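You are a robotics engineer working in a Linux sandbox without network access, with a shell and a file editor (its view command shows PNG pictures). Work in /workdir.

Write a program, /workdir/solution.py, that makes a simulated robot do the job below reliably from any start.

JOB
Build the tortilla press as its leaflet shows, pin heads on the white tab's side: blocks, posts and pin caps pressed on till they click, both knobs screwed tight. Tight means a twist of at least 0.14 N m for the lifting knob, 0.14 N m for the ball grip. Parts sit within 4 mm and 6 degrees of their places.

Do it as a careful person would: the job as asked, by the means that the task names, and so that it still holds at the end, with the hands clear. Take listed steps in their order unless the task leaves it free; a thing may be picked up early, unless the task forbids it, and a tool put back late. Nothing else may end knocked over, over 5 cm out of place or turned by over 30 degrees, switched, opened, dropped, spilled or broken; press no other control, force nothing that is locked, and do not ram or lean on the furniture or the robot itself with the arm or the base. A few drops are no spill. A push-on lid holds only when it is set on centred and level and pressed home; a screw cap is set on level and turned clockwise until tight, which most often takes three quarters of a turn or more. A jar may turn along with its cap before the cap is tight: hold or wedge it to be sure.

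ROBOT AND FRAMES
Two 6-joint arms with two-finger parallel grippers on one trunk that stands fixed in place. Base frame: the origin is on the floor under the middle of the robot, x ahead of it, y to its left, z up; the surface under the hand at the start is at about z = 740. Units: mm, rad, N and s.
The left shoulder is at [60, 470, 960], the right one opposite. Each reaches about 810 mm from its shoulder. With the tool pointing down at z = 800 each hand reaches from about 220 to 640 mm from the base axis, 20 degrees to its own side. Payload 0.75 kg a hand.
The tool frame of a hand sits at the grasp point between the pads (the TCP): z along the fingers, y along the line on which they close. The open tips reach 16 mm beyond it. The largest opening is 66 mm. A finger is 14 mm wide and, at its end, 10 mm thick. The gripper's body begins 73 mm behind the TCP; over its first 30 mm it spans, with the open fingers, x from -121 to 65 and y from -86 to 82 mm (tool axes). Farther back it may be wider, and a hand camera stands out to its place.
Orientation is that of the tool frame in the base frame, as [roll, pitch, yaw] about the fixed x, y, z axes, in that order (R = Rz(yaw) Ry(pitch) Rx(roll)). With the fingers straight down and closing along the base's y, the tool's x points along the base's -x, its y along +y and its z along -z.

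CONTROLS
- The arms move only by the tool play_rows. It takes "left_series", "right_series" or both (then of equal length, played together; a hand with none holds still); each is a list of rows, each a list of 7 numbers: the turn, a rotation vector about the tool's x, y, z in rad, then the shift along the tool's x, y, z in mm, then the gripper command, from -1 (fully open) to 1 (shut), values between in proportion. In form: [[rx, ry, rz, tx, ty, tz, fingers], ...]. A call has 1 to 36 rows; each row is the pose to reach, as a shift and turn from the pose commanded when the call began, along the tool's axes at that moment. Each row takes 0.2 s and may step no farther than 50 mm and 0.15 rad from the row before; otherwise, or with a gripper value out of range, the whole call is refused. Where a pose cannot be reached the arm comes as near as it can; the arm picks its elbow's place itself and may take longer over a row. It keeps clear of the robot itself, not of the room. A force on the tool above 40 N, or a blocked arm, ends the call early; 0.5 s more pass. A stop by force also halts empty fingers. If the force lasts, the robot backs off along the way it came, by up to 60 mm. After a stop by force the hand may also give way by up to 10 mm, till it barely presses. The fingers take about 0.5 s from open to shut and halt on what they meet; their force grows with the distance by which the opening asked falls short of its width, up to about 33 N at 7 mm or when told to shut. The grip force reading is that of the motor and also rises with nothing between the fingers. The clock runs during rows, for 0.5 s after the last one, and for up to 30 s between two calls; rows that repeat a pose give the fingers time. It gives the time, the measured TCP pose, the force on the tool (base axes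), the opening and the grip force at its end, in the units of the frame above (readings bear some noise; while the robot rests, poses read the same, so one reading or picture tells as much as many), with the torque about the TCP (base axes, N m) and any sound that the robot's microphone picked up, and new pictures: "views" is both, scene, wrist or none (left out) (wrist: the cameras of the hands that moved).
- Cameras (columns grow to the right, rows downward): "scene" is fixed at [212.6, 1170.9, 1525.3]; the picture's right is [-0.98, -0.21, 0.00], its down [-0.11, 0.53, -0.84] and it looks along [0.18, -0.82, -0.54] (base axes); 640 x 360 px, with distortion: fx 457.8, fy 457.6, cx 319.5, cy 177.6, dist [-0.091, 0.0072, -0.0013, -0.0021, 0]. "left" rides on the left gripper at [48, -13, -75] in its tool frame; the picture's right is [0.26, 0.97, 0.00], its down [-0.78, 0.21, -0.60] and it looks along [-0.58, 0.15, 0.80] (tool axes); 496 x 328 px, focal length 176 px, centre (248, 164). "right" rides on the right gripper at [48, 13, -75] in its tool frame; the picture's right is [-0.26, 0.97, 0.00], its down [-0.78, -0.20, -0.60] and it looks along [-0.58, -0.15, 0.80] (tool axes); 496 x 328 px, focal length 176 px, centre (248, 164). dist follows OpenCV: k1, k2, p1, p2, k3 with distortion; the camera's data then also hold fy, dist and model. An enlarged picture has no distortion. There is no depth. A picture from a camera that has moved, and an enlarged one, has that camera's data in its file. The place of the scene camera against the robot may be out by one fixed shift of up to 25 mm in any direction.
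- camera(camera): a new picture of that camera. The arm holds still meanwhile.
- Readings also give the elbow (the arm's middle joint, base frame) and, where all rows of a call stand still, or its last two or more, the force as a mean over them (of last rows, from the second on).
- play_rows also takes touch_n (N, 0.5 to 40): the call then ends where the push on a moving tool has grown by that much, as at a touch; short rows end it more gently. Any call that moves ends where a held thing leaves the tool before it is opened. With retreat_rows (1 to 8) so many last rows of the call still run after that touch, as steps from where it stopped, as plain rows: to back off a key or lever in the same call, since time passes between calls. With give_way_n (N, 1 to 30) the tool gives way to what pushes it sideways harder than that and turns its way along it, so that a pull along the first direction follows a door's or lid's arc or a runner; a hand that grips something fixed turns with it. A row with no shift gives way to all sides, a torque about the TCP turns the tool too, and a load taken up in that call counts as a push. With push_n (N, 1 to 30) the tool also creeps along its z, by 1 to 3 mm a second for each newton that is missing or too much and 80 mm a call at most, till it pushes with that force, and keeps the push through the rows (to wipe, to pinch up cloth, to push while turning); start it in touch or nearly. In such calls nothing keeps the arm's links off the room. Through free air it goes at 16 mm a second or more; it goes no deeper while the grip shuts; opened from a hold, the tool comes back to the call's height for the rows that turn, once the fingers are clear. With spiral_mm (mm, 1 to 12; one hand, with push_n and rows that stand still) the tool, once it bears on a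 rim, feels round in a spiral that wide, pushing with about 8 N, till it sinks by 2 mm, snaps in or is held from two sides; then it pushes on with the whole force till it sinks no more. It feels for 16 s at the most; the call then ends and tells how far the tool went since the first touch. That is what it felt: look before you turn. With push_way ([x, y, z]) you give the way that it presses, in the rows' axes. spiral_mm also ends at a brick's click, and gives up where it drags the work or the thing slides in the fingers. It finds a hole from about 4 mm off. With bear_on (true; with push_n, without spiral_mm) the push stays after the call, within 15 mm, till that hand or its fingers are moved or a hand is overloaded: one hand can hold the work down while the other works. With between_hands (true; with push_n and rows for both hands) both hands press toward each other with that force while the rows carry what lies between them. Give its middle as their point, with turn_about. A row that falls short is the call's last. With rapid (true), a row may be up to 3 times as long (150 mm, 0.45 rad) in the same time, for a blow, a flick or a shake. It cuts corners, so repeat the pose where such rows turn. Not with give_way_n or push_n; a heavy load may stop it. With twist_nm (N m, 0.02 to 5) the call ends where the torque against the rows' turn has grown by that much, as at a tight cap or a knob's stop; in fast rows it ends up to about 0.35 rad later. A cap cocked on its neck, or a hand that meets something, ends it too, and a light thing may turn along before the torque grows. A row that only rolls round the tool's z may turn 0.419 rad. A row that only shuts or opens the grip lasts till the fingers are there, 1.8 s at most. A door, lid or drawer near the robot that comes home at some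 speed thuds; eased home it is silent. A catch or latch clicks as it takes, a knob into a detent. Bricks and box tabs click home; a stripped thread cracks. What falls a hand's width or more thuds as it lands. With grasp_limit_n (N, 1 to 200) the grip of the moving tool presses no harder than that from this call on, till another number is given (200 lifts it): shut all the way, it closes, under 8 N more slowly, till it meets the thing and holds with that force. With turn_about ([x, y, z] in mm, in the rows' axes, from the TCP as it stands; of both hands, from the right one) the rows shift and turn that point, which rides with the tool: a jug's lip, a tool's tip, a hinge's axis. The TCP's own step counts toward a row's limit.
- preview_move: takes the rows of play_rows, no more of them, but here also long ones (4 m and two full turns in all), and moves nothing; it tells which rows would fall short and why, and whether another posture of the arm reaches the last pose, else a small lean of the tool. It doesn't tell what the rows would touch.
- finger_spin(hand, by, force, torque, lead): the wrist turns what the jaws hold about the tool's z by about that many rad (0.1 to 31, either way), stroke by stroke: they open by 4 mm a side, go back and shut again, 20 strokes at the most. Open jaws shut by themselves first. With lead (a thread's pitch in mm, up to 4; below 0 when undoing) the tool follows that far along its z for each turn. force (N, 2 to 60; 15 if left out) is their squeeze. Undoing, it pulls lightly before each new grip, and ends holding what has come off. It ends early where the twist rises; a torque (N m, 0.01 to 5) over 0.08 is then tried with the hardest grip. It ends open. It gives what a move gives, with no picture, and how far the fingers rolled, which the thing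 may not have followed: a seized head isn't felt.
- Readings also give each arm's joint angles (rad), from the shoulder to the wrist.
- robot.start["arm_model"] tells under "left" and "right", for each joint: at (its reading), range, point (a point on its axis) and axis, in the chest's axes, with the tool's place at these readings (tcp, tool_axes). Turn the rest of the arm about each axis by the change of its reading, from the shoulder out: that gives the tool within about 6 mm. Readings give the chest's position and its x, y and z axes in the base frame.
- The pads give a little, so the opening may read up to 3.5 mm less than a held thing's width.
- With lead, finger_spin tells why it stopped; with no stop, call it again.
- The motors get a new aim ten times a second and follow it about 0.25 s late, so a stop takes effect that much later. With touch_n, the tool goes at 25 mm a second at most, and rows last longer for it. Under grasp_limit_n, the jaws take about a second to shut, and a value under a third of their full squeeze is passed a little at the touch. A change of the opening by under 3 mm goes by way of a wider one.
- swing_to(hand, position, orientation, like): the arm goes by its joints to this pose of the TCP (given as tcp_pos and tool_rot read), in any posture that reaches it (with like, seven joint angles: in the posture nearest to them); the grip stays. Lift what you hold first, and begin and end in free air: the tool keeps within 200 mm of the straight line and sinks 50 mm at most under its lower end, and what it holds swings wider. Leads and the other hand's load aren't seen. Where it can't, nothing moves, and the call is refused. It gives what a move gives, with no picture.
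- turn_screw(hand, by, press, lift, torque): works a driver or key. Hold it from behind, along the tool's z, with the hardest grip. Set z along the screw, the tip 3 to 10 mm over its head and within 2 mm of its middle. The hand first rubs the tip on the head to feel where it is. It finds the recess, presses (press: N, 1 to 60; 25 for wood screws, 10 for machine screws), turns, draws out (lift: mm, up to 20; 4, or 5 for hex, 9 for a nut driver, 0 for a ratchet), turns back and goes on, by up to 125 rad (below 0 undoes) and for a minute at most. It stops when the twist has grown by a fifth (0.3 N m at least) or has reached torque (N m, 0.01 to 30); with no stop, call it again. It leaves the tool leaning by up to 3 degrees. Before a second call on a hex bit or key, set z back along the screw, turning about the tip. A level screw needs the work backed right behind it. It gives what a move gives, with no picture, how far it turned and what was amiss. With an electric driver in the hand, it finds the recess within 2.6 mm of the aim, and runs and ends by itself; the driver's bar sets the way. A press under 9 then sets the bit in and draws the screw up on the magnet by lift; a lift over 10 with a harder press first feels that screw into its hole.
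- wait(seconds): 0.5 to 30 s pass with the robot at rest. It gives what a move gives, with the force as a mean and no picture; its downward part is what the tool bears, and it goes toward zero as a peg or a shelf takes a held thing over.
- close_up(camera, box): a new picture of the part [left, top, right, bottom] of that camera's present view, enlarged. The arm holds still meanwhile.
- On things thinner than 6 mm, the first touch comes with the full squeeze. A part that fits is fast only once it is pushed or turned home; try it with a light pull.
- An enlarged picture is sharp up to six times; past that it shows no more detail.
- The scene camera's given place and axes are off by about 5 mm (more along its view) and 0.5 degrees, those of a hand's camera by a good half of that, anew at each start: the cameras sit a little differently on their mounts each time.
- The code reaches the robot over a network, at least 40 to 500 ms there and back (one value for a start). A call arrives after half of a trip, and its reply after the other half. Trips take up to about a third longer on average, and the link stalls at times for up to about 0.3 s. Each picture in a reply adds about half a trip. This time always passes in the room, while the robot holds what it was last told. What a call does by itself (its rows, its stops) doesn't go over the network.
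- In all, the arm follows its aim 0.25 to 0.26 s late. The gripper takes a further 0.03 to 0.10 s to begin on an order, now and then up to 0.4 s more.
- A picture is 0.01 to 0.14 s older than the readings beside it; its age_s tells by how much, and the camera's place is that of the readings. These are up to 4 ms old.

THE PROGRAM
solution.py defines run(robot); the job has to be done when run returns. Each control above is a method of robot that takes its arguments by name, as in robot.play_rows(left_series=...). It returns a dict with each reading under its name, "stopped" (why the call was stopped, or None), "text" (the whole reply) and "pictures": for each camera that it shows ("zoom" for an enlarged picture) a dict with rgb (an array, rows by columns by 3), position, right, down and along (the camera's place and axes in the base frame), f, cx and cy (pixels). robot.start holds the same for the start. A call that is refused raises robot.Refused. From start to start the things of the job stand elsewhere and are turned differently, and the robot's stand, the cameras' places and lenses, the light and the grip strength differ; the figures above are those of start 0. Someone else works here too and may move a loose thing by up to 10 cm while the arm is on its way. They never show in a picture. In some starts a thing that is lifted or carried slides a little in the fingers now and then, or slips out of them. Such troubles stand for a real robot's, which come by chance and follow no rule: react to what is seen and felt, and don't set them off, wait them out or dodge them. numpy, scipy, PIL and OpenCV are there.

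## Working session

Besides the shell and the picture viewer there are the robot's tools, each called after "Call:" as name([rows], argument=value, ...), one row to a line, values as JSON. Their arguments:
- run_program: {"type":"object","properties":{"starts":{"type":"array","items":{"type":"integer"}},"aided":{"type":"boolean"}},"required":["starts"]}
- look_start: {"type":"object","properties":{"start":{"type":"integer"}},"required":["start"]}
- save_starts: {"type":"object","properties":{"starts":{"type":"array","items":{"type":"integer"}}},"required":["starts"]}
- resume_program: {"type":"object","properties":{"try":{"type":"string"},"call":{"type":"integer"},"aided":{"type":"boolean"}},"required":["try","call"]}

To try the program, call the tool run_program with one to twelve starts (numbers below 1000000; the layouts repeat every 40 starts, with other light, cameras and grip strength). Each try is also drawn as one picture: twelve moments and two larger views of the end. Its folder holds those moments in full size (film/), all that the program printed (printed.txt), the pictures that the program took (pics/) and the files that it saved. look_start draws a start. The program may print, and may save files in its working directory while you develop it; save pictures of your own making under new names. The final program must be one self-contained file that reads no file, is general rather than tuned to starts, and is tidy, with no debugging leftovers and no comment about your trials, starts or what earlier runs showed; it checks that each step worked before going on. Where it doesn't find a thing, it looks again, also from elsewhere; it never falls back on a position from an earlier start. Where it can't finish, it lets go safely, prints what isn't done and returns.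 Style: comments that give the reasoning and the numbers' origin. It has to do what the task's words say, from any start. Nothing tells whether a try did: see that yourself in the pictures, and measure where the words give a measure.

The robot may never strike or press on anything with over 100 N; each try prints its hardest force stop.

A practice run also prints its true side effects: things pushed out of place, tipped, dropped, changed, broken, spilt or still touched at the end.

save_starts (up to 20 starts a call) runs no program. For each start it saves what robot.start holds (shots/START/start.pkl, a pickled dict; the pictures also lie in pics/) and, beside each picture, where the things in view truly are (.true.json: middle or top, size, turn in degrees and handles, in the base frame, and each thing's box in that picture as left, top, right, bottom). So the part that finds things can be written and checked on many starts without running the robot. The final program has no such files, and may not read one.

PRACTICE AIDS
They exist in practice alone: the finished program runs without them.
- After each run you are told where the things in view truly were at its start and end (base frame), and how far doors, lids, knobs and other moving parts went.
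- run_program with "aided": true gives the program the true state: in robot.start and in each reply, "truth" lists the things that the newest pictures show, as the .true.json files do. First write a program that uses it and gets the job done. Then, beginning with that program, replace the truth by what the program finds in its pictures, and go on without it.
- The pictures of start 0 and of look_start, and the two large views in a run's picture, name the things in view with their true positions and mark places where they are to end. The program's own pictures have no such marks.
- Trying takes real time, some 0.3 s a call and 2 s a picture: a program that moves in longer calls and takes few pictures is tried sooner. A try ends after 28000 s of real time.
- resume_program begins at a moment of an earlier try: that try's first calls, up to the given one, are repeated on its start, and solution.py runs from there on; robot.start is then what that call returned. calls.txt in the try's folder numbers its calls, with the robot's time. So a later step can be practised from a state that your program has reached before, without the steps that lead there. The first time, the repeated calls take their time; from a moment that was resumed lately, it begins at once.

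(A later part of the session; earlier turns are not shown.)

```bash
cd /workdir; cat src/h_skills.py
```

```text
# ----------------------------------------------------------------------------------------------
# Handling the parts
# ----------------------------------------------------------------------------------------------
TWIST = 0.26     # 0.14 N m is asked for; the reading includes up to 0.07 N m of the wrist's friction
SQUEEZE = 7.0    # in N, on the press while it is slid


class Fitting:
    """A held part on its way into a seat on a host. It meets the host lead_in mm before it is home,
    with its nose (a point of its own). inward is the way in, in the seat's axes."""

    def __init__(self, arm, host, seat, lead_in, nose=(0, 0, 0), inward=-Z):
        self.arm, self.part, self.host, self.seat = arm, arm.held, host, seat
        self.lead_in, self.own_nose, self.inward, self.aside = lead_in, np.array(nose, float), inward, np.zeros(2)
        arm.fitting = self

    @property
    def way(self):
        return (self.host.pose @ self.seat)[:3, :3] @ self.inward

    @property
    def nose(self):
        return apply(self.part.place.value, self.own_nose)

    def tool(self, short):
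        return self.host.pose @ self.seat @ shift(*(np.r_[self.aside, 0] - short * self.inward)) @ inv(self.part.place.value)

    def miss(self):
        return apply(inv(self.host.pose @ self.seat) @ self.part.pose, self.own_nose) - self.own_nose

    def short(self):
        return -self.miss() @ self.inward


def lay(part, pose):
    """The plate, the lever or the disc lies level in its seat, within some mm of a pose on the press."""
    seat = HINGED[part.kind].seat if part.kind in HINGED else DISC_SEAT
    off = inv(seat) @ pose
    part.place.reset(seat @ frame(rot(yaw_of(off) * Z), (*off[:2, 3], 0)), spread_of([2, 2, 0.2], [0.1, 0.1, 1.5]))


def shake(part):
    """The plate or the lever may have swung round its hole."""
    part.place.loosen(carried(spread_of([1, 0.7, 0], [0, 0, 2.5]), shift(*-HINGED[part.kind].hole)))


class Hands:
    def __init__(self, world):
        self.world, self.planner = world, Planner(world)

    def go(self, arm, goal, alone=True):
        if alone:
            self.world.park(self.world.other(arm))
        self.world.travel(arm, goal)

    def rise(self, arm, height=50):
        arm.glide(arm.raised(arm.pose, arm.pose[2, 3] + height))

    def spot(self, arm, part):
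        for shifts, degrees in ((0, 0), (3, 3)):
            part.loosen([shifts, shifts, 0], [0, 0, degrees])
            if self.world.see(arm, part):
                return
        raise Trouble(f"the {part.kind} is not where it was", lost=part)

    # Taking and leaving
    def come_down(self, arm, guide, tool, opening, width):
        """Brings the open fingers down round something of a width. The tool's pose is given in the
        frame of a thing that the camera goes by."""
        def above(lift):
            return moved(guide.pose @ tool, lift * Z)

        look = self.see_work if guide.kind == "base" else self.spot
        arm.opening = opening
        self.go(arm, above(55))
        if guide.holder:
            self.see_work(arm, guide.holder)
        look(arm, guide)
        # The fingertips wait above all that they might brush while the hand is lined up.
        narrow, obstacles = hand(round(max(width - 12, 0))), self.world.obstacles()
        clear = next((lift for lift in range(15, 55, 4) if gap_between(narrow, above(lift), obstacles, 5) >= 5), 55)
        arm.close_in(above(clear), -Z, 3.0)
        look(arm, guide)
        arm.close_in(above(clear), -Z, 1.2)
        arm.glide(above(0))

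    def straddle(self, part, take):
        """Gives the tool's pose in the part's frame."""
        hold = inv(part.pose) @ take.pose @ take.grip.pose
        self.come_down(take.arm, part, hold, take.grip.opening, take.grip.width)
        return hold

    def grasp(self, part, take):
        """Shuts the fingers on a part where it stands."""
        arm, grip, hold = take.arm, take.grip, self.straddle(part, take)
        arm.set_fingers(0, grasp_limit_n=200)
        if not -4.5 < arm.gap - grip.width < 2:
            raise Trouble(f"the fingers missed the {part.kind}", lost=part)
        arm.held, arm.hold, arm.taken_from = part, hold @ inv(grip.pose) @ grip.square.pose, part.holder
        part.ride_on(arm)
        if grip is not grip.square:
            part.place.reset(inv(arm.hold), carried(spread_of(2, 2), inv(arm.hold @ shift(z=PINCH))))
        # The pads centre the part and square it to their faces.
        at_pads = arm.hold @ shift(z=PINCH)
        part.place.loosen(carried(spread_of([0.7, 3, 0.5], [5, 2, 8]), inv(at_pads)))
        pose, rates = part.place.value @ at_pads, carry(at_pads) @ part.place.rates
        self.world.belief.observe(rates[[1, 3, 5]], own_difference(pose, shift(z=PINCH))[[1, 3, 5]], [0.3, 0.8 * DEG, 0.8 * DEG])

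    def pick(self, part, take):
        self.grasp(part, take)
        take.arm.load = part
        self.rise(take.arm, 30)
        self.check_load(take.arm)

    def see_load(self, arm):
        """Parts slide along the pads and swing between them, now and then by much."""
        world, part, pads = self.world, arm.held, shift(z=PINCH)

        def slack(shifts, degrees):
            spread = carried(spread_of([shifts, 0.1, shifts], [0.2, degrees, 0.2]), inv(pads) @ part.place.value)
            # The lever is carried level, so it doesn't slide lengthwise, and its ends hardly show.
            scale = np.r_[0.1 if part.kind == "lever" else 1, np.ones(5)]
            return spread * np.outer(scale, scale)

        for shifts, degrees in ((0.5, 1.5), (4, 10)):
            part.place.loosen(slack(shifts, degrees))
            if world.see(arm, part):
                return True
        down = -arm.pose[2, :3] * [1, 0, 1]
        places = [shift(*drop * down) @ pads @ turn(degrees * DEG * Y) @ inv(pads) @ inv(arm.hold)
                  for drop in (0, 10, 22) for degrees in (0, 25, -25, 55, -55, 85, -85)]
        picture = arm.shoot(np.vstack([apply(arm.pose @ place, part.shape.corners) for place in places]), 5)
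        guesses = [(arm.pose @ place, slack(4, 10) + spread_of(0.5, 0.3)) for place in places]
        _, fit = world.best_of(arm, part, part.shape, picture, guesses)
        if fit.support < least_support(part.kind):
            return False
        part.place.reset(arm.mount.value @ fit.pose, spread_of(1, 2))
        return world.see(arm, part)

    def check_load(self, arm):
        if not self.see_load(arm):
            raise Trouble(f"the {arm.held.kind} can't be seen in the fingers")
        slip = own_difference(shift(z=PINCH), arm.held.place.value @ arm.hold @ shift(z=PINCH))
        if np.linalg.norm(slip[:3]) > 9 or abs(slip[4]) > 15 * DEG:
            raise Trouble(f"the {arm.held.kind} has slid in the fingers")

    def let_go(self, arm, holder=None, room=8):
        arm.held.ride_on(holder)
        arm.held = arm.load = None
        arm.set_fingers(arm.gap + room)

    def fetch(self, part, host, puts):
        """Gets a part into a hand that can do one of these puts. Gives the hand, and the seat on
        the host as the part is turned."""
        seats = [inv(host.pose) @ put.pose for put in puts]
        for stops in range(6):
            cost, take, put, direct = self.planner.plan(part, puts, RELAY * (1 + stops))
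            if np.isinf(cost):
                raise Trouble(f"no hand can take the {part.kind} to its place")
            alike = inv(take.pose) @ part.pose
            self.pick(part, take)
            if direct:
                return take.arm, seats[puts.index(put)] @ alike
            self.set_down(take.arm, put.pose @ alike)
        raise Trouble(f"the {part.kind} didn't get to the right hand")

    def set_down(self, arm, goal):
        part, planned = arm.load, arm.load.place.value

        def tool(above):
            return moved(goal, above * Z) @ inv(part.place.value)

        self.go(arm, tool(25))
        self.see_load(arm)
        if np.linalg.norm(own_difference(inv(planned), inv(part.place.value)) * [1, 1, 1, 40, 40, 40]) > 10:
            raise Trouble(f"the {part.kind} has slid in the fingers")
        arm.close_in(tool(8), -Z, 3.0)
        arm.glide(tool(-1), 25)
        self.let_go(arm, room=12)
        self.rise(arm, 55)
        part.place.reset(moved(goal, (part.pose - goal)[:3, 3] * [1, 1, 0]), 0 * np.eye(6))
        part.loosen([4, 4, 1], [1, 1, 4])
        self.spot(arm, part)

    def move_aside(self, part, shun):
        take = cheapest(self.planner.takes(part))
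        if take.arm is None:
            raise Trouble(f"no hand can take the {part.kind} out of the way")
        self.pick(part, take)
        self.set_down(take.arm, self.planner.aside(take.arm, shun))

    def withdraw(self, arm):
        """After some trouble: takes a load back out of its seat, lets go of anything else, and rises."""
        fitting = arm.fitting
        if arm.load:
            if fitting and fitting.part is arm.load and np.linalg.norm(fitting.miss()) < fitting.lead_in + 10:
                arm.glide(moved(arm.pose, min(fitting.short() - fitting.lead_in - 10, 0) * fitting.way), 30)
        elif arm.held:
            self.let_go(arm, arm.taken_from)
        elif arm.opening < arm.gap - EMPTY:
            arm.set_fingers(arm.gap + 8)
        arm.fitting = None
        if arm.pose[2, 3] < TABLE + 150:
            self.rise(arm, 25 if arm.load else 60)

    # Fitting
    def see_work(self, arm, host, touched=False):
        """The press slides under 3 N, so after a touch it may stand anywhere near its old place."""
        if host.holder:
            self.see_work(arm, host.holder, touched)
        for shifts, degrees in ((1.5, 0.7) if touched else (0, 0), (5, 2.5), (12, 6))[:2 if host.holder else 3]:
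            host.loosen([shifts, shifts, 0], [0, 0, degrees])
            # The load may hide nearly all of it.
            if self.world.see(arm, host) or self.world.in_sight(arm, host) < 100:
                return
        raise Trouble(f"the {host.kind} is not where it was", lost=host)

    def look_at(self, fitting, touched=False):
        self.see_work(fitting.arm, fitting.host, touched)
        self.check_load(fitting.arm)

    def line_up(self, fitting, above=25):
        """Carries the load to the mouth of its seat, looking at both on the way."""
        self.go(fitting.arm, moved(fitting.tool(fitting.lead_in + 8), above * Z))
        self.look_at(fitting)
        fitting.arm.close_in(fitting.tool(fitting.lead_in + 8), fitting.way, 2.5)
        self.look_at(fitting)

    def rub(self, fitting, shorts, sways):
        """Moves the load through some depths, swayed to the sides, so that it drops off a rim."""
        aside, path = fitting.aside, []
        for short, sway in zip(shorts, sways):
            fitting.aside = aside + sway
            path.append(fitting.arm.solve(fitting.tool(short)))
        fitting.aside = aside
        fitting.arm.follow(path + 2 * [fitting.arm.solve(fitting.tool(shorts[-1]))])

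    def enter(self, fitting, depth, play=(1.2, 1.2), sway=0.0):
        """Tries the mouth till the load goes some mm in. It fits within play mm to either side of
        a place that is known to about 1 mm. Each miss makes the places round it less likely."""
        arm, start = fitting.arm, fitting.aside
        places = np.array(list(itertools.product(np.arange(-3.5, 3.6, 0.5), repeat=2)))

        def fits(place):
            return np.exp(-0.5 * (((places - place) / play) ** 2).sum(1))

        def inside():
            return fitting.short() < fitting.lead_in - depth / 2

        odds = 1 / (1 + (places ** 2).sum(1) / 3) ** 2.5
        for _ in range(12):
            fitting.aside = start + max(places, key=lambda place: odds @ fits(place))
            arm.close_in(fitting.tool(fitting.lead_in + 3), fitting.way, 0.9, fitting.nose, tries=4)
            if sway:
                self.rub(fitting, fitting.lead_in + np.linspace(1, 1 - depth, 17), ring(sway, 16, 0, 4 * np.pi)[:, :2] * [0, 1])
            for more in (0, 1):
                arm.glide(fitting.tool(fitting.lead_in - depth - more), 20)
                if inside():
                    break
            tried = fitting.miss()[:2] - start
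            self.see_work(arm, fitting.host, touched=True)
            # A pin is best seen while its tip is free.
            if fitting.part.kind not in PIN_LENGTH:
                self.check_load(arm)
            if inside():
                fitting.aside = (fitting.aside + start + tried) / 2
                return
            odds *= 1 - 0.85 * fits(tried)
            arm.glide(fitting.tool(fitting.lead_in + 5))
            self.look_at(fitting)
        raise Trouble(f"the {fitting.part.kind} doesn't go in")

    def lay_down(self, fitting):
        """Lowers the plate or the lever into its seat, and inches its hole into line with the others."""
        arm, fitting.aside = fitting.arm, np.zeros(2)
        arm.glide(fitting.tool(-1.5), 20)
        for _ in range(2):
            self.see_work(arm, fitting.host, touched=True)
            off = fitting.miss()[0]
            if abs(off) < 0.9:
                break
            arm.creep(fitting.tool(-1.5), -np.sign(off) * (fitting.host.pose @ fitting.seat)[:3, 0], fitting.nose)
        self.leave(fitting)

    def leave(self, fitting):
        self.let_go(fitting.arm, fitting.host)
        self.inspect(fitting.arm, fitting.part, fitting.part.place.value)

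    def inspect(self, arm, part, pose):
        """Looks from above, past the open fingers, at a part that was left in a pose on the press."""
        lay(part, pose)
        self.rise(arm)
        arm.opening = OPEN
        self.rise(arm)
        self.see_work(arm, part.holder, touched=True)
        self.spot(arm, part)

    def centre(self, part, take, slide):
        """Brings the fingers down where they would hold the plate or the lever if it lay straight.
        Shut lightly, they swing it there. Then they slide it along the press by so many mm."""
        arm, grip, base, seat = take.arm, take.grip, part.holder, HINGED[part.kind].seat
        along, across, _ = apply(inv(seat) @ part.place.value, grip.pose[:3, 3]) - grip.pose[:3, 3]
        self.come_down(arm, base, seat @ shift(along) @ grip.pose, min(grip.opening + 2 * abs(across), OPEN), grip.width)
        arm.set_fingers(0, grasp_limit_n=12)
        if abs(arm.gap - grip.width) > 4:
            raise Trouble(f"the fingers missed the {part.kind}", lost=part)
        if slide:
            arm.creep(moved(arm.pose, slide * base.pose[:3, 0]), np.sign(slide) * base.pose[:3, 0])
        arm.set_fingers(arm.gap + 10, grasp_limit_n=200)
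        self.inspect(arm, part, seat @ shift(along + slide))

    def reach(self, prod, host, way, alone=True):
        """Brings the shut fingers to 11 mm before the place where a prod bears on a part of the
        host. Gives the poses of the tool for so many mm past that touch."""
        arm, tool = prod.arm, inv(host.pose) @ prod.pose @ prod.grip.pose

        def past(distance):
            return host.pose @ moved(tool, distance * way)

        arm.opening = 0.0
        self.go(arm, moved(past(-12), 30 * Z), alone)
        self.see_work(arm, host)
        arm.close_in(past(-12), host.pose[:3, :3] @ way, 3.0)
        self.see_work(arm, host)
        arm.close_in(past(-11), host.pose[:3, :3] @ way, 1.5)
        return past

    def slide(self, base, prods, way):
        """Takes the press through some poses on the table, squeezed by its ends between both hands.
        It slides under about 6 N."""
        arms, tools = [prod.arm for prod in prods], [prod.grip.pose for prod in prods]
        inwards = [-np.sign(tool[0, 3]) * X for tool in tools]
        for prod, inward in zip(prods, inwards):
            self.reach(prod, base, inward, alone=prod is prods[0])

        def play(poses, pasts, forces):
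            """Each hand leans towards the other, so that the squeeze doesn't turn the press."""
            moves = {}
            for arm, tool, other, inward in zip(arms, tools, tools[::-1], inwards):
                path = [arm.solve(pose @ moved(tool, past * inward)) for pose, past in zip(poses, pasts)]
                towards = unit((other - tool)[:3, 3] * [1, 1, 0])
                moves[arm] = arm.commands(path, [force * pose[:3, :3] @ towards for pose, force in zip(poses, forces)])
            self.world.link.play(moves)

        # Steps of 5 mm, at the hands too.
        poses = [base.pose]
        for goal in way[[12, -1]]:
            step = difference(poses[-1], goal)
            count = int((np.linalg.norm(step[:3]) + 130 * abs(step[5])) / 5) + 1
            poses += [between(poses[-1], goal, (k + 1) / count) for k in range(count)]
        try:
            play(10 * poses[:1], (-8, -6, -4, -3, -2, -1, 0, 0, 0, 0), 6 * (0,) + (2, 4, SQUEEZE, SQUEEZE))
            # The faces are where the hands have met them.
            tools = [moved(tool, inward * ((inv(base.pose) @ arm.pose - tool)[:3, 3] @ inward))
                     for arm, tool, inward in zip(arms, tools, inwards)]
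            for k in range(1, len(poses), 36):
                play(poses[k:k + 36], 36 * [0], 36 * [SQUEEZE])
        finally:
            own, there = (np.array([pose[:3, 3] for pose in pair]) for pair in (tools, [arm.pose for arm in arms]))
            R = rot((np.arctan2(*(own[1] - own[0])[:2]) - np.arctan2(*(there[1] - there[0])[:2])) * Z)
            base.place.value = frame(R, np.r_[(there.mean(0) - R @ own.mean(0))[:2], base.pose[2, 3]])
            base.loosen([4, 4, 0], [0, 0, 2])
            tools = [inv(base.pose) @ arm.pose for arm in arms]
            play(7 * [base.pose], (0, 0, 0, -3, -7, -11, -12), (4, 2, 0, 0, 0, 0, 0))
        for arm in arms:
            self.rise(arm, 90)

    def screw(self, part):
        """Turns a knob that stands on its stud clockwise till it is tight, stroke by stroke. Most of
        the way it runs under a light grip. But pads that go on round a knob that is down roll it out
        sideways, hard enough to tear the posts off. So the last radian goes in small steps."""
        take, half = self.planner.stroke(part)
        arm, width, thread = take.arm, take.grip.width, 2 * np.pi * THREADS[part.kind]
        hold = self.straddle(part, take)
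        axis, middle, first = (part.pose @ hold)[:3, 3], arm.command, min(part.turned, thread)

        def roll(opening, squeeze, angle, step):
            """The first row lasts till the fingers are there."""
            arm.opening, start = opening, own_difference(middle, arm.command)[5]
            angles = np.linspace(start, angle, int(abs(angle - start) / step) + 2)
            arm.play([middle @ turn(a * Z) for a in (start, *angles, angle)], grasp_limit_n=squeeze)
            if not opening and abs(arm.gap - width) > 4:
                raise Trouble(f"the fingers missed the {part.kind}", lost=part)

        def tighten():
            """One stroke with the hardest grip. The twist rises by 0.1 N m in 0.15 rad once the knob is down."""
            angle, twists = -half, [0.0]
            while angle < half:
                step = 0.03 if twists[-1] > 0.11 else 0.07
                angle, part.turned = angle + step, part.turned + step
                roll(0.0, 200, angle, 0.1)
                twists.append(arm.twist)
                # Where the pads slip before that much, a long pull at nearly as much will do.
                if sum(twists[-2:]) / 2 >= TWIST or len(twists) > 12 and min(twists[-12:]) >= TWIST - 0.05:
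                    return True
            return False

        while part.turned < 2 * thread:
            # The hand sinks with the knob, and is drawn back to the axis that friction takes it from.
            sunk = (min(part.turned, thread) - first) * PITCH / (2 * np.pi)
            roll(width + 9, 200, -half, 0.4)
            middle = moved(middle, np.clip(0.5 * (axis - sunk * Z - arm.pose[:3, 3]), -1.5, 1.5))
            stroke = min(2 * half, thread - 0.9 - part.turned)
            if stroke > 0.1:
                part.turned += stroke
                roll(0.0, 240 / width, stroke - half, 0.28)
            elif tighten():
                arm.set_fingers(width + 9)
                return arm
        part.turned = thread
        raise Trouble(f"the {part.kind} doesn't get tight")
```

```bash
cd /workdir; cat src/e_arm.py src/f_world.py
```

```text
# ----------------------------------------------------------------------------------------------
# The arms
# ----------------------------------------------------------------------------------------------
# Lengths from the robot's arm model: shoulder to elbow, elbow to wrist, wrist to TCP.
UPPER_ARM, FOREARM, WRIST = np.array([59.55, 0.0, 300.0]), 300.0, 199.8
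JOINTS = [0, 1, 3, 4, 5, 6]          # the readings' third angle is always 0
# Measured in free motion: how far each joint gives way (rad for each N m).
GIVE = np.array([14, 8, 7, 17, 17, 65]) / 1000
OPEN, EMPTY = 66.0, 2.5              # the thinnest thing to hold, a pin's shank, reads 4.5 mm or more
# The robot's own stand reaches this far ahead and this high (probed with preview_move, plus 12 mm).
STAND = (180.0, 858.0)
HAND_CORNERS = np.vstack([piece.corners for piece in HAND_BODY])


class Trouble(Exception):
    """A step didn't work out; it may be tried again. lost is a thing that has to be looked for."""

    def __init__(self, what, lost=None):
        super().__init__(what)
        self.lost = lost


def about_y(angle):
    c, s = np.cos(angle), np.sin(angle)
    return np.array([[c, 0, s], [0, 1, 0], [-s, 0, c]])


def about_z(angle):
    c, s = np.cos(angle), np.sin(angle)
    return np.array([[c, -s, 0], [s, c, 0], [0, 0, 1]])


class Posture:
    def __init__(self, arm, q):
        waist = about_z(-arm.sign * q[0])
        self.upper = waist @ about_y(q[1])
        self.fore = waist @ about_y(q[1] + q[2])
        rolled = self.fore @ about_z(-arm.sign * q[3])
        R = rolled @ about_y(q[4]) @ about_z(-arm.sign * q[5])
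        self.elbow = arm.shoulder + self.upper @ UPPER_ARM
        self.wrist = self.elbow + FOREARM * self.fore[:, 2]
        self.tool = frame(R, self.wrist + WRIST * R[:, 2])
        self.axes = np.array([-arm.sign * Z, waist[:, 1], waist[:, 1], -arm.sign * self.fore[:, 2],
                              rolled[:, 1], -arm.sign * R[:, 2]])
        self.pivots = np.array([arm.shoulder] * 2 + [self.elbow] + [self.wrist] * 3)

    def rates(self, point):
        """The shift of a point on the hand, and the hand's turn, for a turn of each joint."""
        return np.vstack([np.cross(self.axes, point - self.pivots).T, self.axes.T])

    def torques(self, point, force, torque=(0, 0, 0)):
        return self.rates(point).T @ np.r_[np.asarray(force) / 1000, torque]

    def sag(self):
        """How far each command must lie from its joint to bear the arm's weight (fitted to the
        readings in many postures)."""
        links = np.array([self.upper[:, 2], self.fore[:, 2], self.tool[:3, 2]])
        weights = [[0, 0, 0], [15.5, 12, 3.8], [0, 9.5, 2.4], [0, 0, 7], [0, 0, 6], [0, 0, 0]]
        return np.sum(self.axes @ np.cross(links, Z).T * weights, 1) / 1000

    def friction(self):
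        """How far each joint trails its command as it moves; the shoulder does so more under load."""
        return np.array([3, 7.7 + 340 * abs(self.sag()[1]), 7.5, 3, 3.5, 3]) / 1000


class Arm:
    """Joint angles here are always those that the motors read; poses are the true ones, as far
    as the pictures have told the difference."""

    def __init__(self, link, belief, corner, side, start):
        self.link, self.corner, self.side, self.sign = link, corner, side, 1 if side == "left" else -1
        self.shoulder = np.round(start["chest position"]) + (60, 470 * self.sign, 0)
        self.q, self.opening = None, OPEN
        # The part in the fingers, the same if the arm bears it, how it was taken, what it rode on
        # before, and the seat that it is bound for.
        self.held = self.load = self.hold = self.taken_from = self.fitting = None
        self.zero = Offset(belief, np.zeros(6), np.diag(np.array([1, 1, 1, 2.5, 2.5, 2.5]) * DEG) ** 2)
        self.flex = Offset(belief, [0, -0.42, -0.44, 0, 0, 0], np.diag([0, 0.25, 0.27, 0.6, 0.5, 0]) ** 2)
        self.drift = Offset(belief, np.zeros(6), spread_of(0.8, 0.25))
        self.read(start)
        self.lens = Picture(start["pictures"][side])
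        self.tint = np.zeros(2)
        self.read_mount = inv(Posture(self, self.q).tool) @ self.lens.read
        self.mount = Offset(belief, self.read_mount, spread_of(2.5, 0.3))
        self.command, self.ways, self.trims = self.felt_command, np.ones(6, int), np.zeros((2, 6))
        self.rests, self.setbacks = 1, []

    # Where the arm is
    def angles(self, tool):
        """The joint angles that give a pose (or each of an array of them), with the elbow up and the
        wrist bent down. Out of reach, the elbow's angle says so by being straight."""
        x, y, z = np.moveaxis(tool[..., :3, 3] - WRIST * tool[..., :3, 2] - self.shoulder, -1, 0)
        upper, out = np.linalg.norm(UPPER_ARM), np.hypot(x, y)
        bend = np.arccos(np.clip((out ** 2 + z ** 2 - upper ** 2 - FOREARM ** 2) / (2 * upper * FOREARM), -1, 1))
        lean = np.arctan2(out, z) - np.arctan2(FOREARM * np.sin(bend), upper + FOREARM * np.cos(bend))
        crank, heading = np.arctan2(UPPER_ARM[0], UPPER_ARM[2]), np.arctan2(y, x)
        c, s, cos, sin = np.cos(heading), np.sin(heading), np.cos(lean + bend), np.sin(lean + bend)
        fore = np.stack([c * cos, s * cos, -sin, -s, c, 0 * c, c * sin, s * sin, cos], -1)
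        R = fore.reshape(x.shape + (3, 3)) @ tool[..., :3, :3]
        return np.stack([-self.sign * heading, lean - crank, bend + crank,
                         -self.sign * np.arctan2(R[..., 1, 2], R[..., 0, 2]), np.arccos(np.clip(R[..., 2, 2], -1, 1)),
                         -self.sign * np.arctan2(R[..., 2, 1], -R[..., 2, 0])], -1)

    def sag(self, q, force=(0, 0, 0)):
        """As Posture.sag, with the load's weight and a force that the TCP exerts."""
        posture, weight = Posture(self, q), WEIGHTS.get(self.load.kind, 0) if self.load else 0
        return posture.sag() + GIVE * posture.torques(posture.tool[:3, 3], force + weight * Z)

    def true_posture(self, q):
        return Posture(self, q + self.zero.value + self.flex.value * self.sag(q))

    def pose_at(self, q):
        return nudged(self.true_posture(q).tool, self.drift.value)

    def solve(self, tool):
        q = self.angles(tool @ inv(nudged(np.eye(4), self.drift.value))) - self.zero.value
        return q - self.flex.value * self.sag(q)

    def effort(self, tool):
        """How awkward a pose is: 0 is easy, infinite is out of reach. Near a straight elbow or wrist
        the joints must go far for a small step of the hand, and friction spoils the aim. The other
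        limits lie just inside the joints' ranges. Where things went wrong more than once, it counts too."""
        _, lean, elbow, twist, bend, roll = np.moveaxis(self.angles(tool) - self.zero.value, -1, 0)
        room = np.stack([1.19 - lean, elbow - 0.42, 1.9 - abs(twist), bend - 0.2, 2.1 - bend, 2.95 - abs(roll)], -1)
        cost = np.clip(1 - room / [0.08, 0.55, 1.0, 0.4, 0.2, 0.3], 0, 1) ** 2 @ [1, 3, 1, 1, 1, 1]
        alike = sum(np.exp(-(((tool - pose)[..., :3, :] / (0.4, 0.4, 0.4, 70)) ** 2).sum((-1, -2))) for pose in self.setbacks)
        cost += 2.5 * np.maximum(alike - 1, 0)
        x, z = (tool[..., k, :3] @ HAND_CORNERS.T + tool[..., k, 3:] for k in (0, 2))
        free = (tool[..., 0, 3] > 205) & ((x > STAND[0]) | (z > STAND[1])).all(-1)
        return np.where(free & self.has_room(tool) & (room.min(-1) > 0), cost, np.inf)[()]

    def has_room(self, tool, slack=0.0):
        """Whether the hand's body keeps clear of the leaflet and of the next kit on the table. The
        leaflet stands behind all parts, over 400 mm from the table's edge, and leans back by 27
        degrees. The next kit begins 780 mm from the table's end and is up to 80 mm high."""
        x, y, z = (tool[..., k, :3] @ HAND_CORNERS.T + tool[..., k, 3:] for k in range(3))
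        leaflet = np.maximum(tool[..., 0, 3:], self.corner[0] + 375) + 30 + 0.45 * (z - TABLE)
        return ((x < leaflet + slack) & ((y < self.corner[1] + 790) | (z > TABLE + 88 - slack))).all(-1)

    def raised(self, pose, height):
        """A pose lifted to a height, and drawn in if that is out of reach."""
        if height > pose[2, 3]:
            pose = moved(pose, (height - pose[2, 3]) * Z)
            for _ in range(12):
                if self.angles(pose)[2] < 0.45:
                    pose = moved(pose, 8 * unit((self.shoulder - pose[:3, 3]) * [1, 1, 0]))
        return pose

    @property
    def pose(self):
        return self.pose_at(self.q)

    @property
    def eye(self):
        return self.pose @ self.mount.value

    def known(self):
        posture = self.true_posture(self.q)
        rates = np.kron(np.eye(2), posture.tool[:3, :3].T) @ posture.rates(posture.tool[:3, 3])
        return self.pose, rates @ self.zero.rates + rates * self.sag(self.q) @ self.flex.rates + self.drift.rates

    def known_eye(self):
        return self.mount.upon(*self.known())

    def read(self, reply):
        def value(name):
            return reply[f"{self.side}_{name}"]

        roll, pitch, yaw = value("tool_rot")
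        tool = frame(rot(yaw * Z) @ rot(pitch * Y) @ rot(roll * X), value("tcp_pos"))
        self.arrive(self.angles(tool))
        self.gap = value("finger_gap")
        self.force = np.array(reply.get(f"{self.side}_mean force", value("wrist_force")), float)
        self.twist = -float(np.dot(value("torque"), tool[:3, 2]))
        # The forces are reckoned from the motors, so they tell how far off the command lies.
        posture = Posture(self, self.q)
        self.strain = GIVE * posture.torques(posture.wrist, self.force, value("torque"))
        self.felt_command = Posture(self, self.q + posture.sag() - self.strain).tool

    def arrive(self, q):
        """The error that the joints' zeros and flex don't explain changes over about 150 mm."""
        if self.q is not None:
            way = difference(Posture(self, self.q).tool, Posture(self, q).tool)
            keep = np.exp(-(np.linalg.norm(way[:3]) + 150 * np.linalg.norm(way[3:])) / 150)
            self.drift.value *= keep
            self.drift.loosen((1 - keep ** 2) * spread_of(0.8, 0.25), keep)
        self.q = q

    # Moving
    def lead(self, q, force=(0, 0, 0)):
        """The joints' commands that bring them to these angles, with a force at the TCP. Each is
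        led by its friction in the way that it is going, and by what has been learnt about that way."""
        return q + self.sag(q, force) + (2 * self.ways - 1) * Posture(self, q).friction() + self.trims[self.ways, range(6)]

    def commands(self, path, forces=itertools.repeat((0, 0, 0))):
        poses, before = [], self.q
        for q, force in zip(path, forces):
            self.ways, before = np.where(np.abs(q - before) > 0.0004, q > before, self.ways), q
            poses.append(Posture(self, self.lead(q, force)).tool)
        return poses

    def rows(self, poses):
        """The poses, with more put in wherever a step is longer than a row may be."""
        steps, before = [], self.command
        for pose in poses:
            way = own_difference(before, pose)
            limit = 0.41 if np.abs(way[:5]).max() < 1e-6 else 0.145
            count = int(max(np.linalg.norm(way[:3]) / 48, np.linalg.norm(way[3:]) / limit)) + 1
            steps += [between(before, pose, (k + 1) / count) for k in range(count)]
            before = pose
        return steps

    def series(self, poses):
        ways = [own_difference(self.command, pose) for pose in poses]
        return [[*map(float, way[3:]), *map(float, way[:3]), float(1 - 2 * self.opening / OPEN)] for way in ways]

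    def play(self, poses, **options):
        """Goes through commanded poses."""
        while poses:
            poses = self.rows(poses)
            now, poses = poses[:36], poses[36:]
            self.link.play({self: now}, **options)

    def follow(self, path):
        self.play(self.commands(path))

    def take_stock(self):
        """Rows count from the pose last commanded, which the robot doesn't tell. The forces show it
        within 2 mm at each rest, so it is the mean of those, begun anew after a stop."""
        self.rests += 1
        self.command = between(self.command, self.felt_command, max(1 / self.rests, 0.15))

    def line(self, goal, speed=150.0, ease=True, start=None):
        """Joint angles for a straight way to a pose, slow at its end; speed in mm a second."""
        start = self.pose if start is None else start
        way = difference(start, goal)
        length = max(np.linalg.norm(way[:3]), 200 * np.linalg.norm(way[3:]), 1e-6)
        left, step = [0.0], 1.5 if ease else speed / 5
        while left[-1] + step < length:
            left.append(left[-1] + step)
            step = min(2 * step, speed / 5)
        return [self.solve(between(goal, start, rest / length)) for rest in left[::-1]]

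    def miss(self, goal, point):
        """How far a point of the hand (in its own axes) is from where the goal has it, and the turn."""
        return difference(self.pose @ shift(*point), goal @ shift(*point))

    def close_in(self, goal, way, within, point=(0, 0, 0), tries=8):
        """Brings a point of the hand within so many mm of a goal, from which it will go on along a way.
        The joints stick and slip by 2 to 4 mrad, so small corrections fail. But a slow run-up
        from the same side ends in much the same place each time, and that can be trimmed."""
        q = self.solve(goal)
        back = self.solve(moved(goal, -3 * way)) - q
        self.ways = np.where(np.abs(back) > 0.0005, back < 0, self.ways)
        back -= (2 * self.ways - 1) * (2 * Posture(self, q).friction() + 0.009)
        trims, before = self.trims.copy(), np.inf
        for count in range(tries):
            aim = self.lead(q)
            self.play([Posture(self, aim + share * back).tool for share in (0.6, 1, 0.7, 0.4, 0.2, 0.1, 0, 0)])
            miss = self.miss(goal, point)
            along, far = miss[:3] @ way, np.linalg.norm(miss[:3])
            # Friction alone shows as up to 20 N, and a miss that is its doing shrinks when it is trimmed.
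            if np.linalg.norm(self.force) > 27 or count > 1 and far > max(5, 0.8 * before):
                self.trims = trims
                raise Trouble("something is in the hand's way")
            self.learn(q, 0.35 if count else 0.7)
            before = far
            if max(np.linalg.norm(miss[:3] - along * way), abs(along) / 2.5, 40 * np.linalg.norm(miss[3:])) < within:
                return

    def learn(self, q, share):
        """The joints should have come to these angles. Most of the miss holds for either way."""
        step = share * np.clip(q - self.q, -0.02, 0.02)
        self.trims += 0.75 * step
        self.trims[self.ways, range(6)] += 0.25 * step

    def glide(self, goal, speed=60.0):
        """Straight on to a pose. Joints that have hardly any way to go are left as they stick."""
        path = self.line(goal, speed)
        way = path[-1] - self.solve(frame(goal[:3, :3], self.pose[:3, 3]))
< truncated lines 281-298 >
...d only
        stands against the force: it is not helped over its own friction."""
        q = self.solve(goal)
        aim = q + self.sag(q, force) + self.trims.mean(0) if yielding else self.lead(q, force)
        return [Posture(self, q).tool for q in np.linspace(self.angles(self.command), aim, 6)[[1, 2, 3, 4, 5, 5, 5]]]

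    def set_fingers(self, opening, rows=2, **options):
        self.opening = float(np.clip(opening, 0, OPEN))
        self.play([self.command] * rows, **options)

    # Looking
    def shoot(self, points=None, margin=0.0, finest=0.2):
        """A picture of these points of the room with a margin round them, or of the whole view.
        It is not enlarged beyond finest mm to a pixel."""
        size = np.array([self.lens.width, self.lens.height], float)
        middle, share = size / 2, 1.0
        if points is not None:
            seen = apply(inv(self.eye), points)
            pixels, depth = self.lens.project(seen), np.maximum(seen[:, 2:], 30)
            room = 1.2 * margin * self.lens.f / depth
            low, high = np.clip((pixels - room).min(0), 0, size), np.clip((pixels + room).max(0), 0, size)
            share = np.clip(max(*(high - low) / size, finest * self.lens.f / np.median(depth)), 1 / 6, 1)
            middle = np.clip((low + high) / 2, share * size / 2, size - share * size / 2)
        return self.enlarge(middle - share * size / 2, share)

    def enlarge(self, corner, share):
        size = np.array([self.lens.width, self.lens.height], float)
        corners = np.r_[corner, corner + share * size].clip(0, np.r_[size, size])
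        reply = self.link.call("close_up", camera=self.side, box=[float(v) for v in corners])
        picture = Picture(reply["pictures"]["zoom"], self.tint)
        self.arrive(self.angles(picture.read @ inv(self.read_mount)))
        return picture


class Link:
    """Calls the robot and hands the readings to both arms. It also keeps count of the sounds:
    a part snaps as it clicks home, and pops if it comes loose again."""

    def __init__(self, robot):
        self.robot, self.arms, self.reply = robot, [], robot.start
        self.snaps, self.pops, self.cracked = 0, 0, False

    def call(self, control, **arguments):
        try:
            self.reply = getattr(self.robot, control)(**arguments)
        except self.robot.Refused as refusal:
            raise Trouble(f"the robot refused: {refusal}") from None
        sounds = " ".join(line for line in self.reply["text"].splitlines() if line.startswith("heard"))
        self.snaps += sounds.count("snap")
        self.pops += sounds.count("pop")
        self.cracked |= "crack" in sounds
        if "clock" in self.reply:
            for arm in self.arms:
                arm.read(self.reply)
        return self.reply

    def play(self, moves, **options):
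        """One call of rows, for one arm or both."""
        series = {f"{arm.side}_series": arm.series(poses) for arm, poses in moves.items()}
        stopped = self.call("play_rows", **series, **options)["stopped"]
        for arm, poses in moves.items():
            # After a stop the robot holds the arm where it is, so the command lies above it by the sag.
            arm.command = Posture(arm, arm.q + Posture(arm, arm.q).sag()).tool if stopped else poses[-1]
            arm.rests *= not stopped
        for arm in self.arms:
            if arm.held and arm.gap < EMPTY:
                part = arm.held
                part.ride_on(None if arm.load else arm.taken_from)
                arm.held = arm.load = None
                raise Trouble(f"the {part.kind} slipped out of the fingers", lost=part)
        if stopped:
            raise Trouble(f"the arm was stopped: {stopped}")
# ----------------------------------------------------------------------------------------------
# The room: what is in the way, and what the cameras see of it
# ----------------------------------------------------------------------------------------------
FOREARM_SHAPE = Shape([box((-35, 35), (-35, 35), (-30, FOREARM))], margin=5)


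def gap_between(shape, pose, others, enough):
    """The clearance between a shape and others, or enough."""
    points = apply(pose, shape.skin)
    low, high = points.min(0), points.max(0)
    for other, other_pose in others:
        middle = apply(other_pose, other.middle)
        if enough > 0 and np.linalg.norm(middle - middle.clip(low, high)) < other.reach + enough:
            enough = other.distance(apply(inv(other_pose), points), enough)
            enough = shape.distance(apply(inv(pose) @ other_pose, other.skin), enough)
    return enough


def nearest(shape, pose, others, enough):
    """The same, with the table among the others."""
    return gap_between(shape, pose, others, min(enough, (shape.skin @ pose[2, :3]).min() + pose[2, 3] - TABLE))


def least_support(kind):
    """True fits have a support of 0.65 and more, false ones up to 0.55. Steel shows its edges less well."""
    return 0.35 if kind in PIN_LENGTH else 0.58


class World:
    def __init__(self, robot):
        self.link, self.belief, self.things = Link(robot), Belief(), []
        self.corner = np.full(2, np.inf)   # of the table, nearest and farthest right, once it has been seen
        self.arms = self.link.arms = [Arm(self.link, self.belief, self.corner, side, robot.start) for side in ("left", "right")]

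    def other(self, arm):
        return self.arms[arm is self.arms[0]]

    def all(self, kind):
        return [thing for thing in self.things if thing.kind == kind]

    # Moving about
    def obstacles(self, arm=None, skip=()):
        found = [(thing.shape, thing.pose) for thing in self.things if thing not in skip and not (arm and thing is arm.load)]
        if arm:
            other = self.other(arm)
            posture = other.true_posture(other.q)
            found += [(hand(round(other.gap)), other.pose), (FOREARM_SHAPE, frame(posture.fore, posture.elbow))]
        return found

    def tops(self, skip, margin):
        """A function that tells how high the things within a margin of points stand. Beyond the
        table's edges, and by the leaflet and the next kit, nothing can be put down."""
        image = np.full((330, 200), TABLE, np.float32)
        pieces = [apply(pose, piece.corners) for shape, pose in self.obstacles(skip=skip) for piece in shape.pieces]
        for corners in sorted(pieces, key=lambda corners: corners[:, 2].max()):
            outline = cv2.convexHull(np.round((corners[:, :2] - (100, -500)) / 4).astype(np.int32))
            cv2.fillConvexPoly(image, outline, float(corners[:, 2].max()))
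        image = cv2.dilate(image, cv2.getStructuringElement(cv2.MORPH_ELLIPSE, (margin // 2 + 1,) * 2))

        def tops(points, edges=True):
            cells = np.round((points[..., :2] - (100, -500)) / 4).astype(int).clip(0, (199, 329))
            off = edges & ((points[..., :2] < self.corner + margin + 5) | (points[..., :2] > self.corner + (385, 755))).any(-1)
            return np.where(off, np.inf, image[cells[..., 1], cells[..., 0]])

        return tops

    def distances(self, things):
        """A function that tells how far points lie from these things, seen from above; negative inside."""
        image = np.ones((660, 400), np.uint8)
        for thing in things:
            outline = cv2.convexHull(np.round((apply(thing.pose, thing.shape.corners)[:, :2] - (100, -500)) / 2).astype(np.int32))
            cv2.fillConvexPoly(image, outline, 0)
        image = 2 * (cv2.distanceTransform(image, cv2.DIST_L2, 5) - cv2.distanceTransform(1 - image, cv2.DIST_L2, 5)).clip(-99, 99)

        def distances(points):
            cells = np.round((points[..., :2] - (100, -500)) / 2).astype(int).clip(0, (399, 659))
            return image[cells[..., 1], cells[..., 0]]

        return distances

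    def clearance(self, arm, tools, enough, skip=()):
        """How near the hand and its load come to anything in these poses, or enough."""
        if not arm.has_room(np.array(tools), 10).all():
            return 0.0
        obstacles = self.obstacles(arm, skip)
        for tool in tools:
            enough = nearest(hand(round(max(arm.gap, arm.opening))), tool, obstacles, enough)
            if arm.load:
                enough = nearest(arm.load.shape, tool @ arm.load.place.value, obstacles, enough)
        return enough

    def travel(self, arm, goal):
        """Up, across by the joints, and down; no higher than is needed to pass 20 mm clear of
        everything, so that a part that slips has no long fall."""
        start = arm.pose
        lowest = min(start[2, 3], goal[2, 3])
        for height in np.arange(lowest, max(lowest + 1, TABLE + 300), 20):
            first, last = arm.raised(start, height), arm.raised(goal, height)
            a, b = arm.solve(first), arm.solve(last)
            coarse = [arm.pose_at(q) for q in np.linspace(a, b, 9)]
            steps = np.array([difference(*pair) for pair in zip(coarse, coarse[1:])]).reshape(8, 2, 3)
            count = int(8 * (np.linalg.norm(steps, axis=2) / [44, 0.135]).max()) + 1
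            if self.clearance(arm, [arm.pose_at(q) for q in np.linspace(a, b, 2 * count + 1)], 20) >= 20:
                break
        path = [arm.q] + ([] if first is start else arm.line(first, 200, ease=False))
        path += list(np.linspace(a, b, count + 1)[1:])
        path += [] if last is goal else arm.line(goal, 200, ease=False, start=last)
        # Shorter steps at the end, so that the arm doesn't swing past the goal.
        arm.follow(path[1:-1] + [path[-2] + share * (path[-1] - path[-2]) for share in (0.6, 0.9, 1.0)])
        arm.take_stock()

    def park(self, arm):
        goal = frame(DOWN, (330, 440 * arm.sign, TABLE + 270))
        if np.linalg.norm(arm.pose[:3, 3] - goal[:3, 3]) > 50:
            self.travel(arm, goal)

    # Seeing
    def blockers(self, arm, thing):
        back = inv(arm.eye)
        others = self.obstacles(arm, [thing])
        if arm.load not in (None, thing):
            others.append((arm.load.shape, arm.load.pose))
        return [(fingers(round(arm.gap)), inv(arm.mount.value))] + [(shape, back @ pose) for shape, pose in others]

    def expect(self, arm, thing):
        """Where a thing should show in the camera's frame, the rates, and how sure that is. Its edges
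        show within 0.15 mm of where they are, or 0.5 mm on steel, and its distance within 0.6 %."""
        guess, rates = relative(arm.known_eye(), thing.known())
        blur, sight = 0.5 if thing.kind in PIN_LENGTH else 0.15, np.r_[inv(guess)[:3, 3] - thing.shape.middle, 0, 0, 0]
        own = spread_of(blur / 2, blur / thing.shape.reach / DEG) + 0.006 ** 2 * np.outer(sight, sight)
        return guess, rates, self.belief.spread(rates) + own

    def frame_up(self, arm, thing, start=None):
        """A picture of what can be seen of a thing."""
        guess, _, spread = self.expect(arm, thing)
        if start is not None:
            guess, spread = inv(arm.eye) @ start, spread_of(1, 1)
        outline = Outline(arm.lens, thing.shape, guess, self.blockers(arm, thing), spacing=2)
        points = apply(arm.eye @ guess, outline.points if len(outline.points) > 3 else thing.shape.corners)
        return arm.shoot(points, 4 + 2.5 * np.sqrt(np.trace(spread[:3, :3]) / 2))

    def see(self, arm, thing, start=None):
        """Finds a thing near where it is expected, or near a start, and learns from it."""
        picture = self.frame_up(arm, thing, start)
        guess, rates, spread = self.expect(arm, thing)
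        fitting = functools.partial(Fit, [picture], thing.shape, guess, spread, self.blockers(arm, thing))
        # Stronger edges nearby can draw a wide search off, most of all from the dark plate on the dark
        # base. So narrow searches are made too.
        starts = [guess]
        if thing.kind in HINGED and isinstance(thing.holder, Thing):
            starts = [guess @ swung(thing.kind, degrees) for degrees in np.arange(-4.5, 5, 1.5)]
        fits = [fitting(start if start is None else inv(arm.eye) @ start)] + [fitting(pose, near=True) for pose in starts]
        fit = max(fits, key=lambda fit: fit.merit)
        found = fit.support >= least_support(thing.kind) and fit.surprise < 5.5
        if found:
            self.belief.settle(rates, spread, own_difference(guess, fit.pose), fit.spread)
        return found

    def best_of(self, arm, thing, shape, picture, guesses, riders=()):
        """Of several (pose in the room, spread) guesses for a thing, the one that fits best: its
        index and its fit. A few edges fit anywhere, so they count for less. Riders only hide it."""
        back, blockers = inv(arm.eye), self.blockers(arm, thing)
        fits = [Fit([picture], shape, back @ pose, spread,
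                    blockers + [(part.shape, back @ pose @ inv(thing.pose) @ part.pose) for part in riders])
                for pose, spread in guesses]
        for fit in fits:
            fit.support *= min(fit.count / 40, 1) * (fit.surprise < 5.5)
        return max(enumerate(fits), key=lambda entry: entry[1].merit)

    def in_sight(self, arm, thing):
        """How many mm of a thing's edges the camera should see."""
        outline = Outline(arm.lens, thing.shape, self.expect(arm, thing)[0], self.blockers(arm, thing), most=2000)
        return np.sum(4 / outline.scale)

    def find_fingers(self, arm):
        """The fingertips in the picture tell how the camera sits on the hand."""
        shape = fingers(round(arm.gap))
        picture = arm.shoot(apply(arm.pose, [(0, side * (arm.gap / 2 + 8), 8) for side in (1, -1)]), 12)
        guess, rates = relative(arm.known_eye(), arm.known())
        spread = self.belief.spread(rates) + spread_of(0.3, 0.1)
        fit = Fit([picture], shape, guess, spread)
        if fit.support > 0.6:
            self.belief.settle(rates, spread, own_difference(guess, fit.pose), fit.spread)
        return fit.support > 0.6

    def overlook(self, target, distance, arms, heading=0.0):
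        """Brings a camera to where it has a point in the open band above the fingers, and gives its
        arm. If it can, it looks from the robot's side, or from so many degrees round from there."""
        views = []
        for arm, yaw, lean in itertools.product(arms, range(-180, 180, 20), (0, 10, 20, 32, 44, -12, -24)):
            R = rot((heading + yaw) * DEG * Z) @ DOWN @ rot(-lean * DEG * Y)
            sight = np.array([-np.sin(13 * DEG), 0, np.cos(13 * DEG)])
            tool = frame(R, target - R @ (arm.mount.value[:3, 3] + distance * sight))
            views.append((arm.effort(tool) + abs(yaw) / 60 + (lean / 30) ** 2, arm, tool))
        for cost, arm, tool in sorted(views, key=lambda view: view[0]):
            if np.isfinite(cost) and nearest(hand(OPEN), tool, self.obstacles(), 25) >= 25:
                self.park(self.other(arm))
                arm.opening = OPEN
                self.travel(arm, tool)
                return arm
        return None
```

```bash
cd /workdir; grep '####' runs/032_start7/trace.txt | cut -c1-200; cat runs/032_start7/printed.txt | tail -30; grep -n -i "pop" runs/032_start7/trace.txt | cut -c1-250
```

```text
   0    0.0 #### step survey
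  63   57.8 #### step upright 0
  87   97.2 #### step upright 1
 111  135.6 #### step upright 2
 136  181.0 #### step upright 3
 164  225.8 #### step disc
 209  305.6 #### step plate
 276  409.9 #### step pin plate
 346  527.9 #### step knob knob plate
 541  891.1 #### step lever
 570  934.2 #### step pin lever
 621 1016.5 #### step cap
 643 1079.4 #### step pin lever
 661 1109.9 #### step cap
 872 1463.8 #### step cap
 933 1580.0 #### step knob ball lever
 982 1658.7 #### TROUBLE Trouble('the lever is not where it was') see_work:216 < come_down:77 < straddle:90 < screw:374 < knob:353
 986 1661.9 #### step knob ball lever
1070 1812.5 #### step finish
something popped, but pressing on the blocks and posts gave no click
screw the ball grip tight: the lever is not where it was
The tortilla press is built.
calls 1083 clock 1824.8 real 2724 cpu 124
1052: 717 1224.1   > play_rows {} heard: pop
1489: 996 1680.5    > play_rows {'grasp_limit_n': 8.0} heard: pop, pop
```

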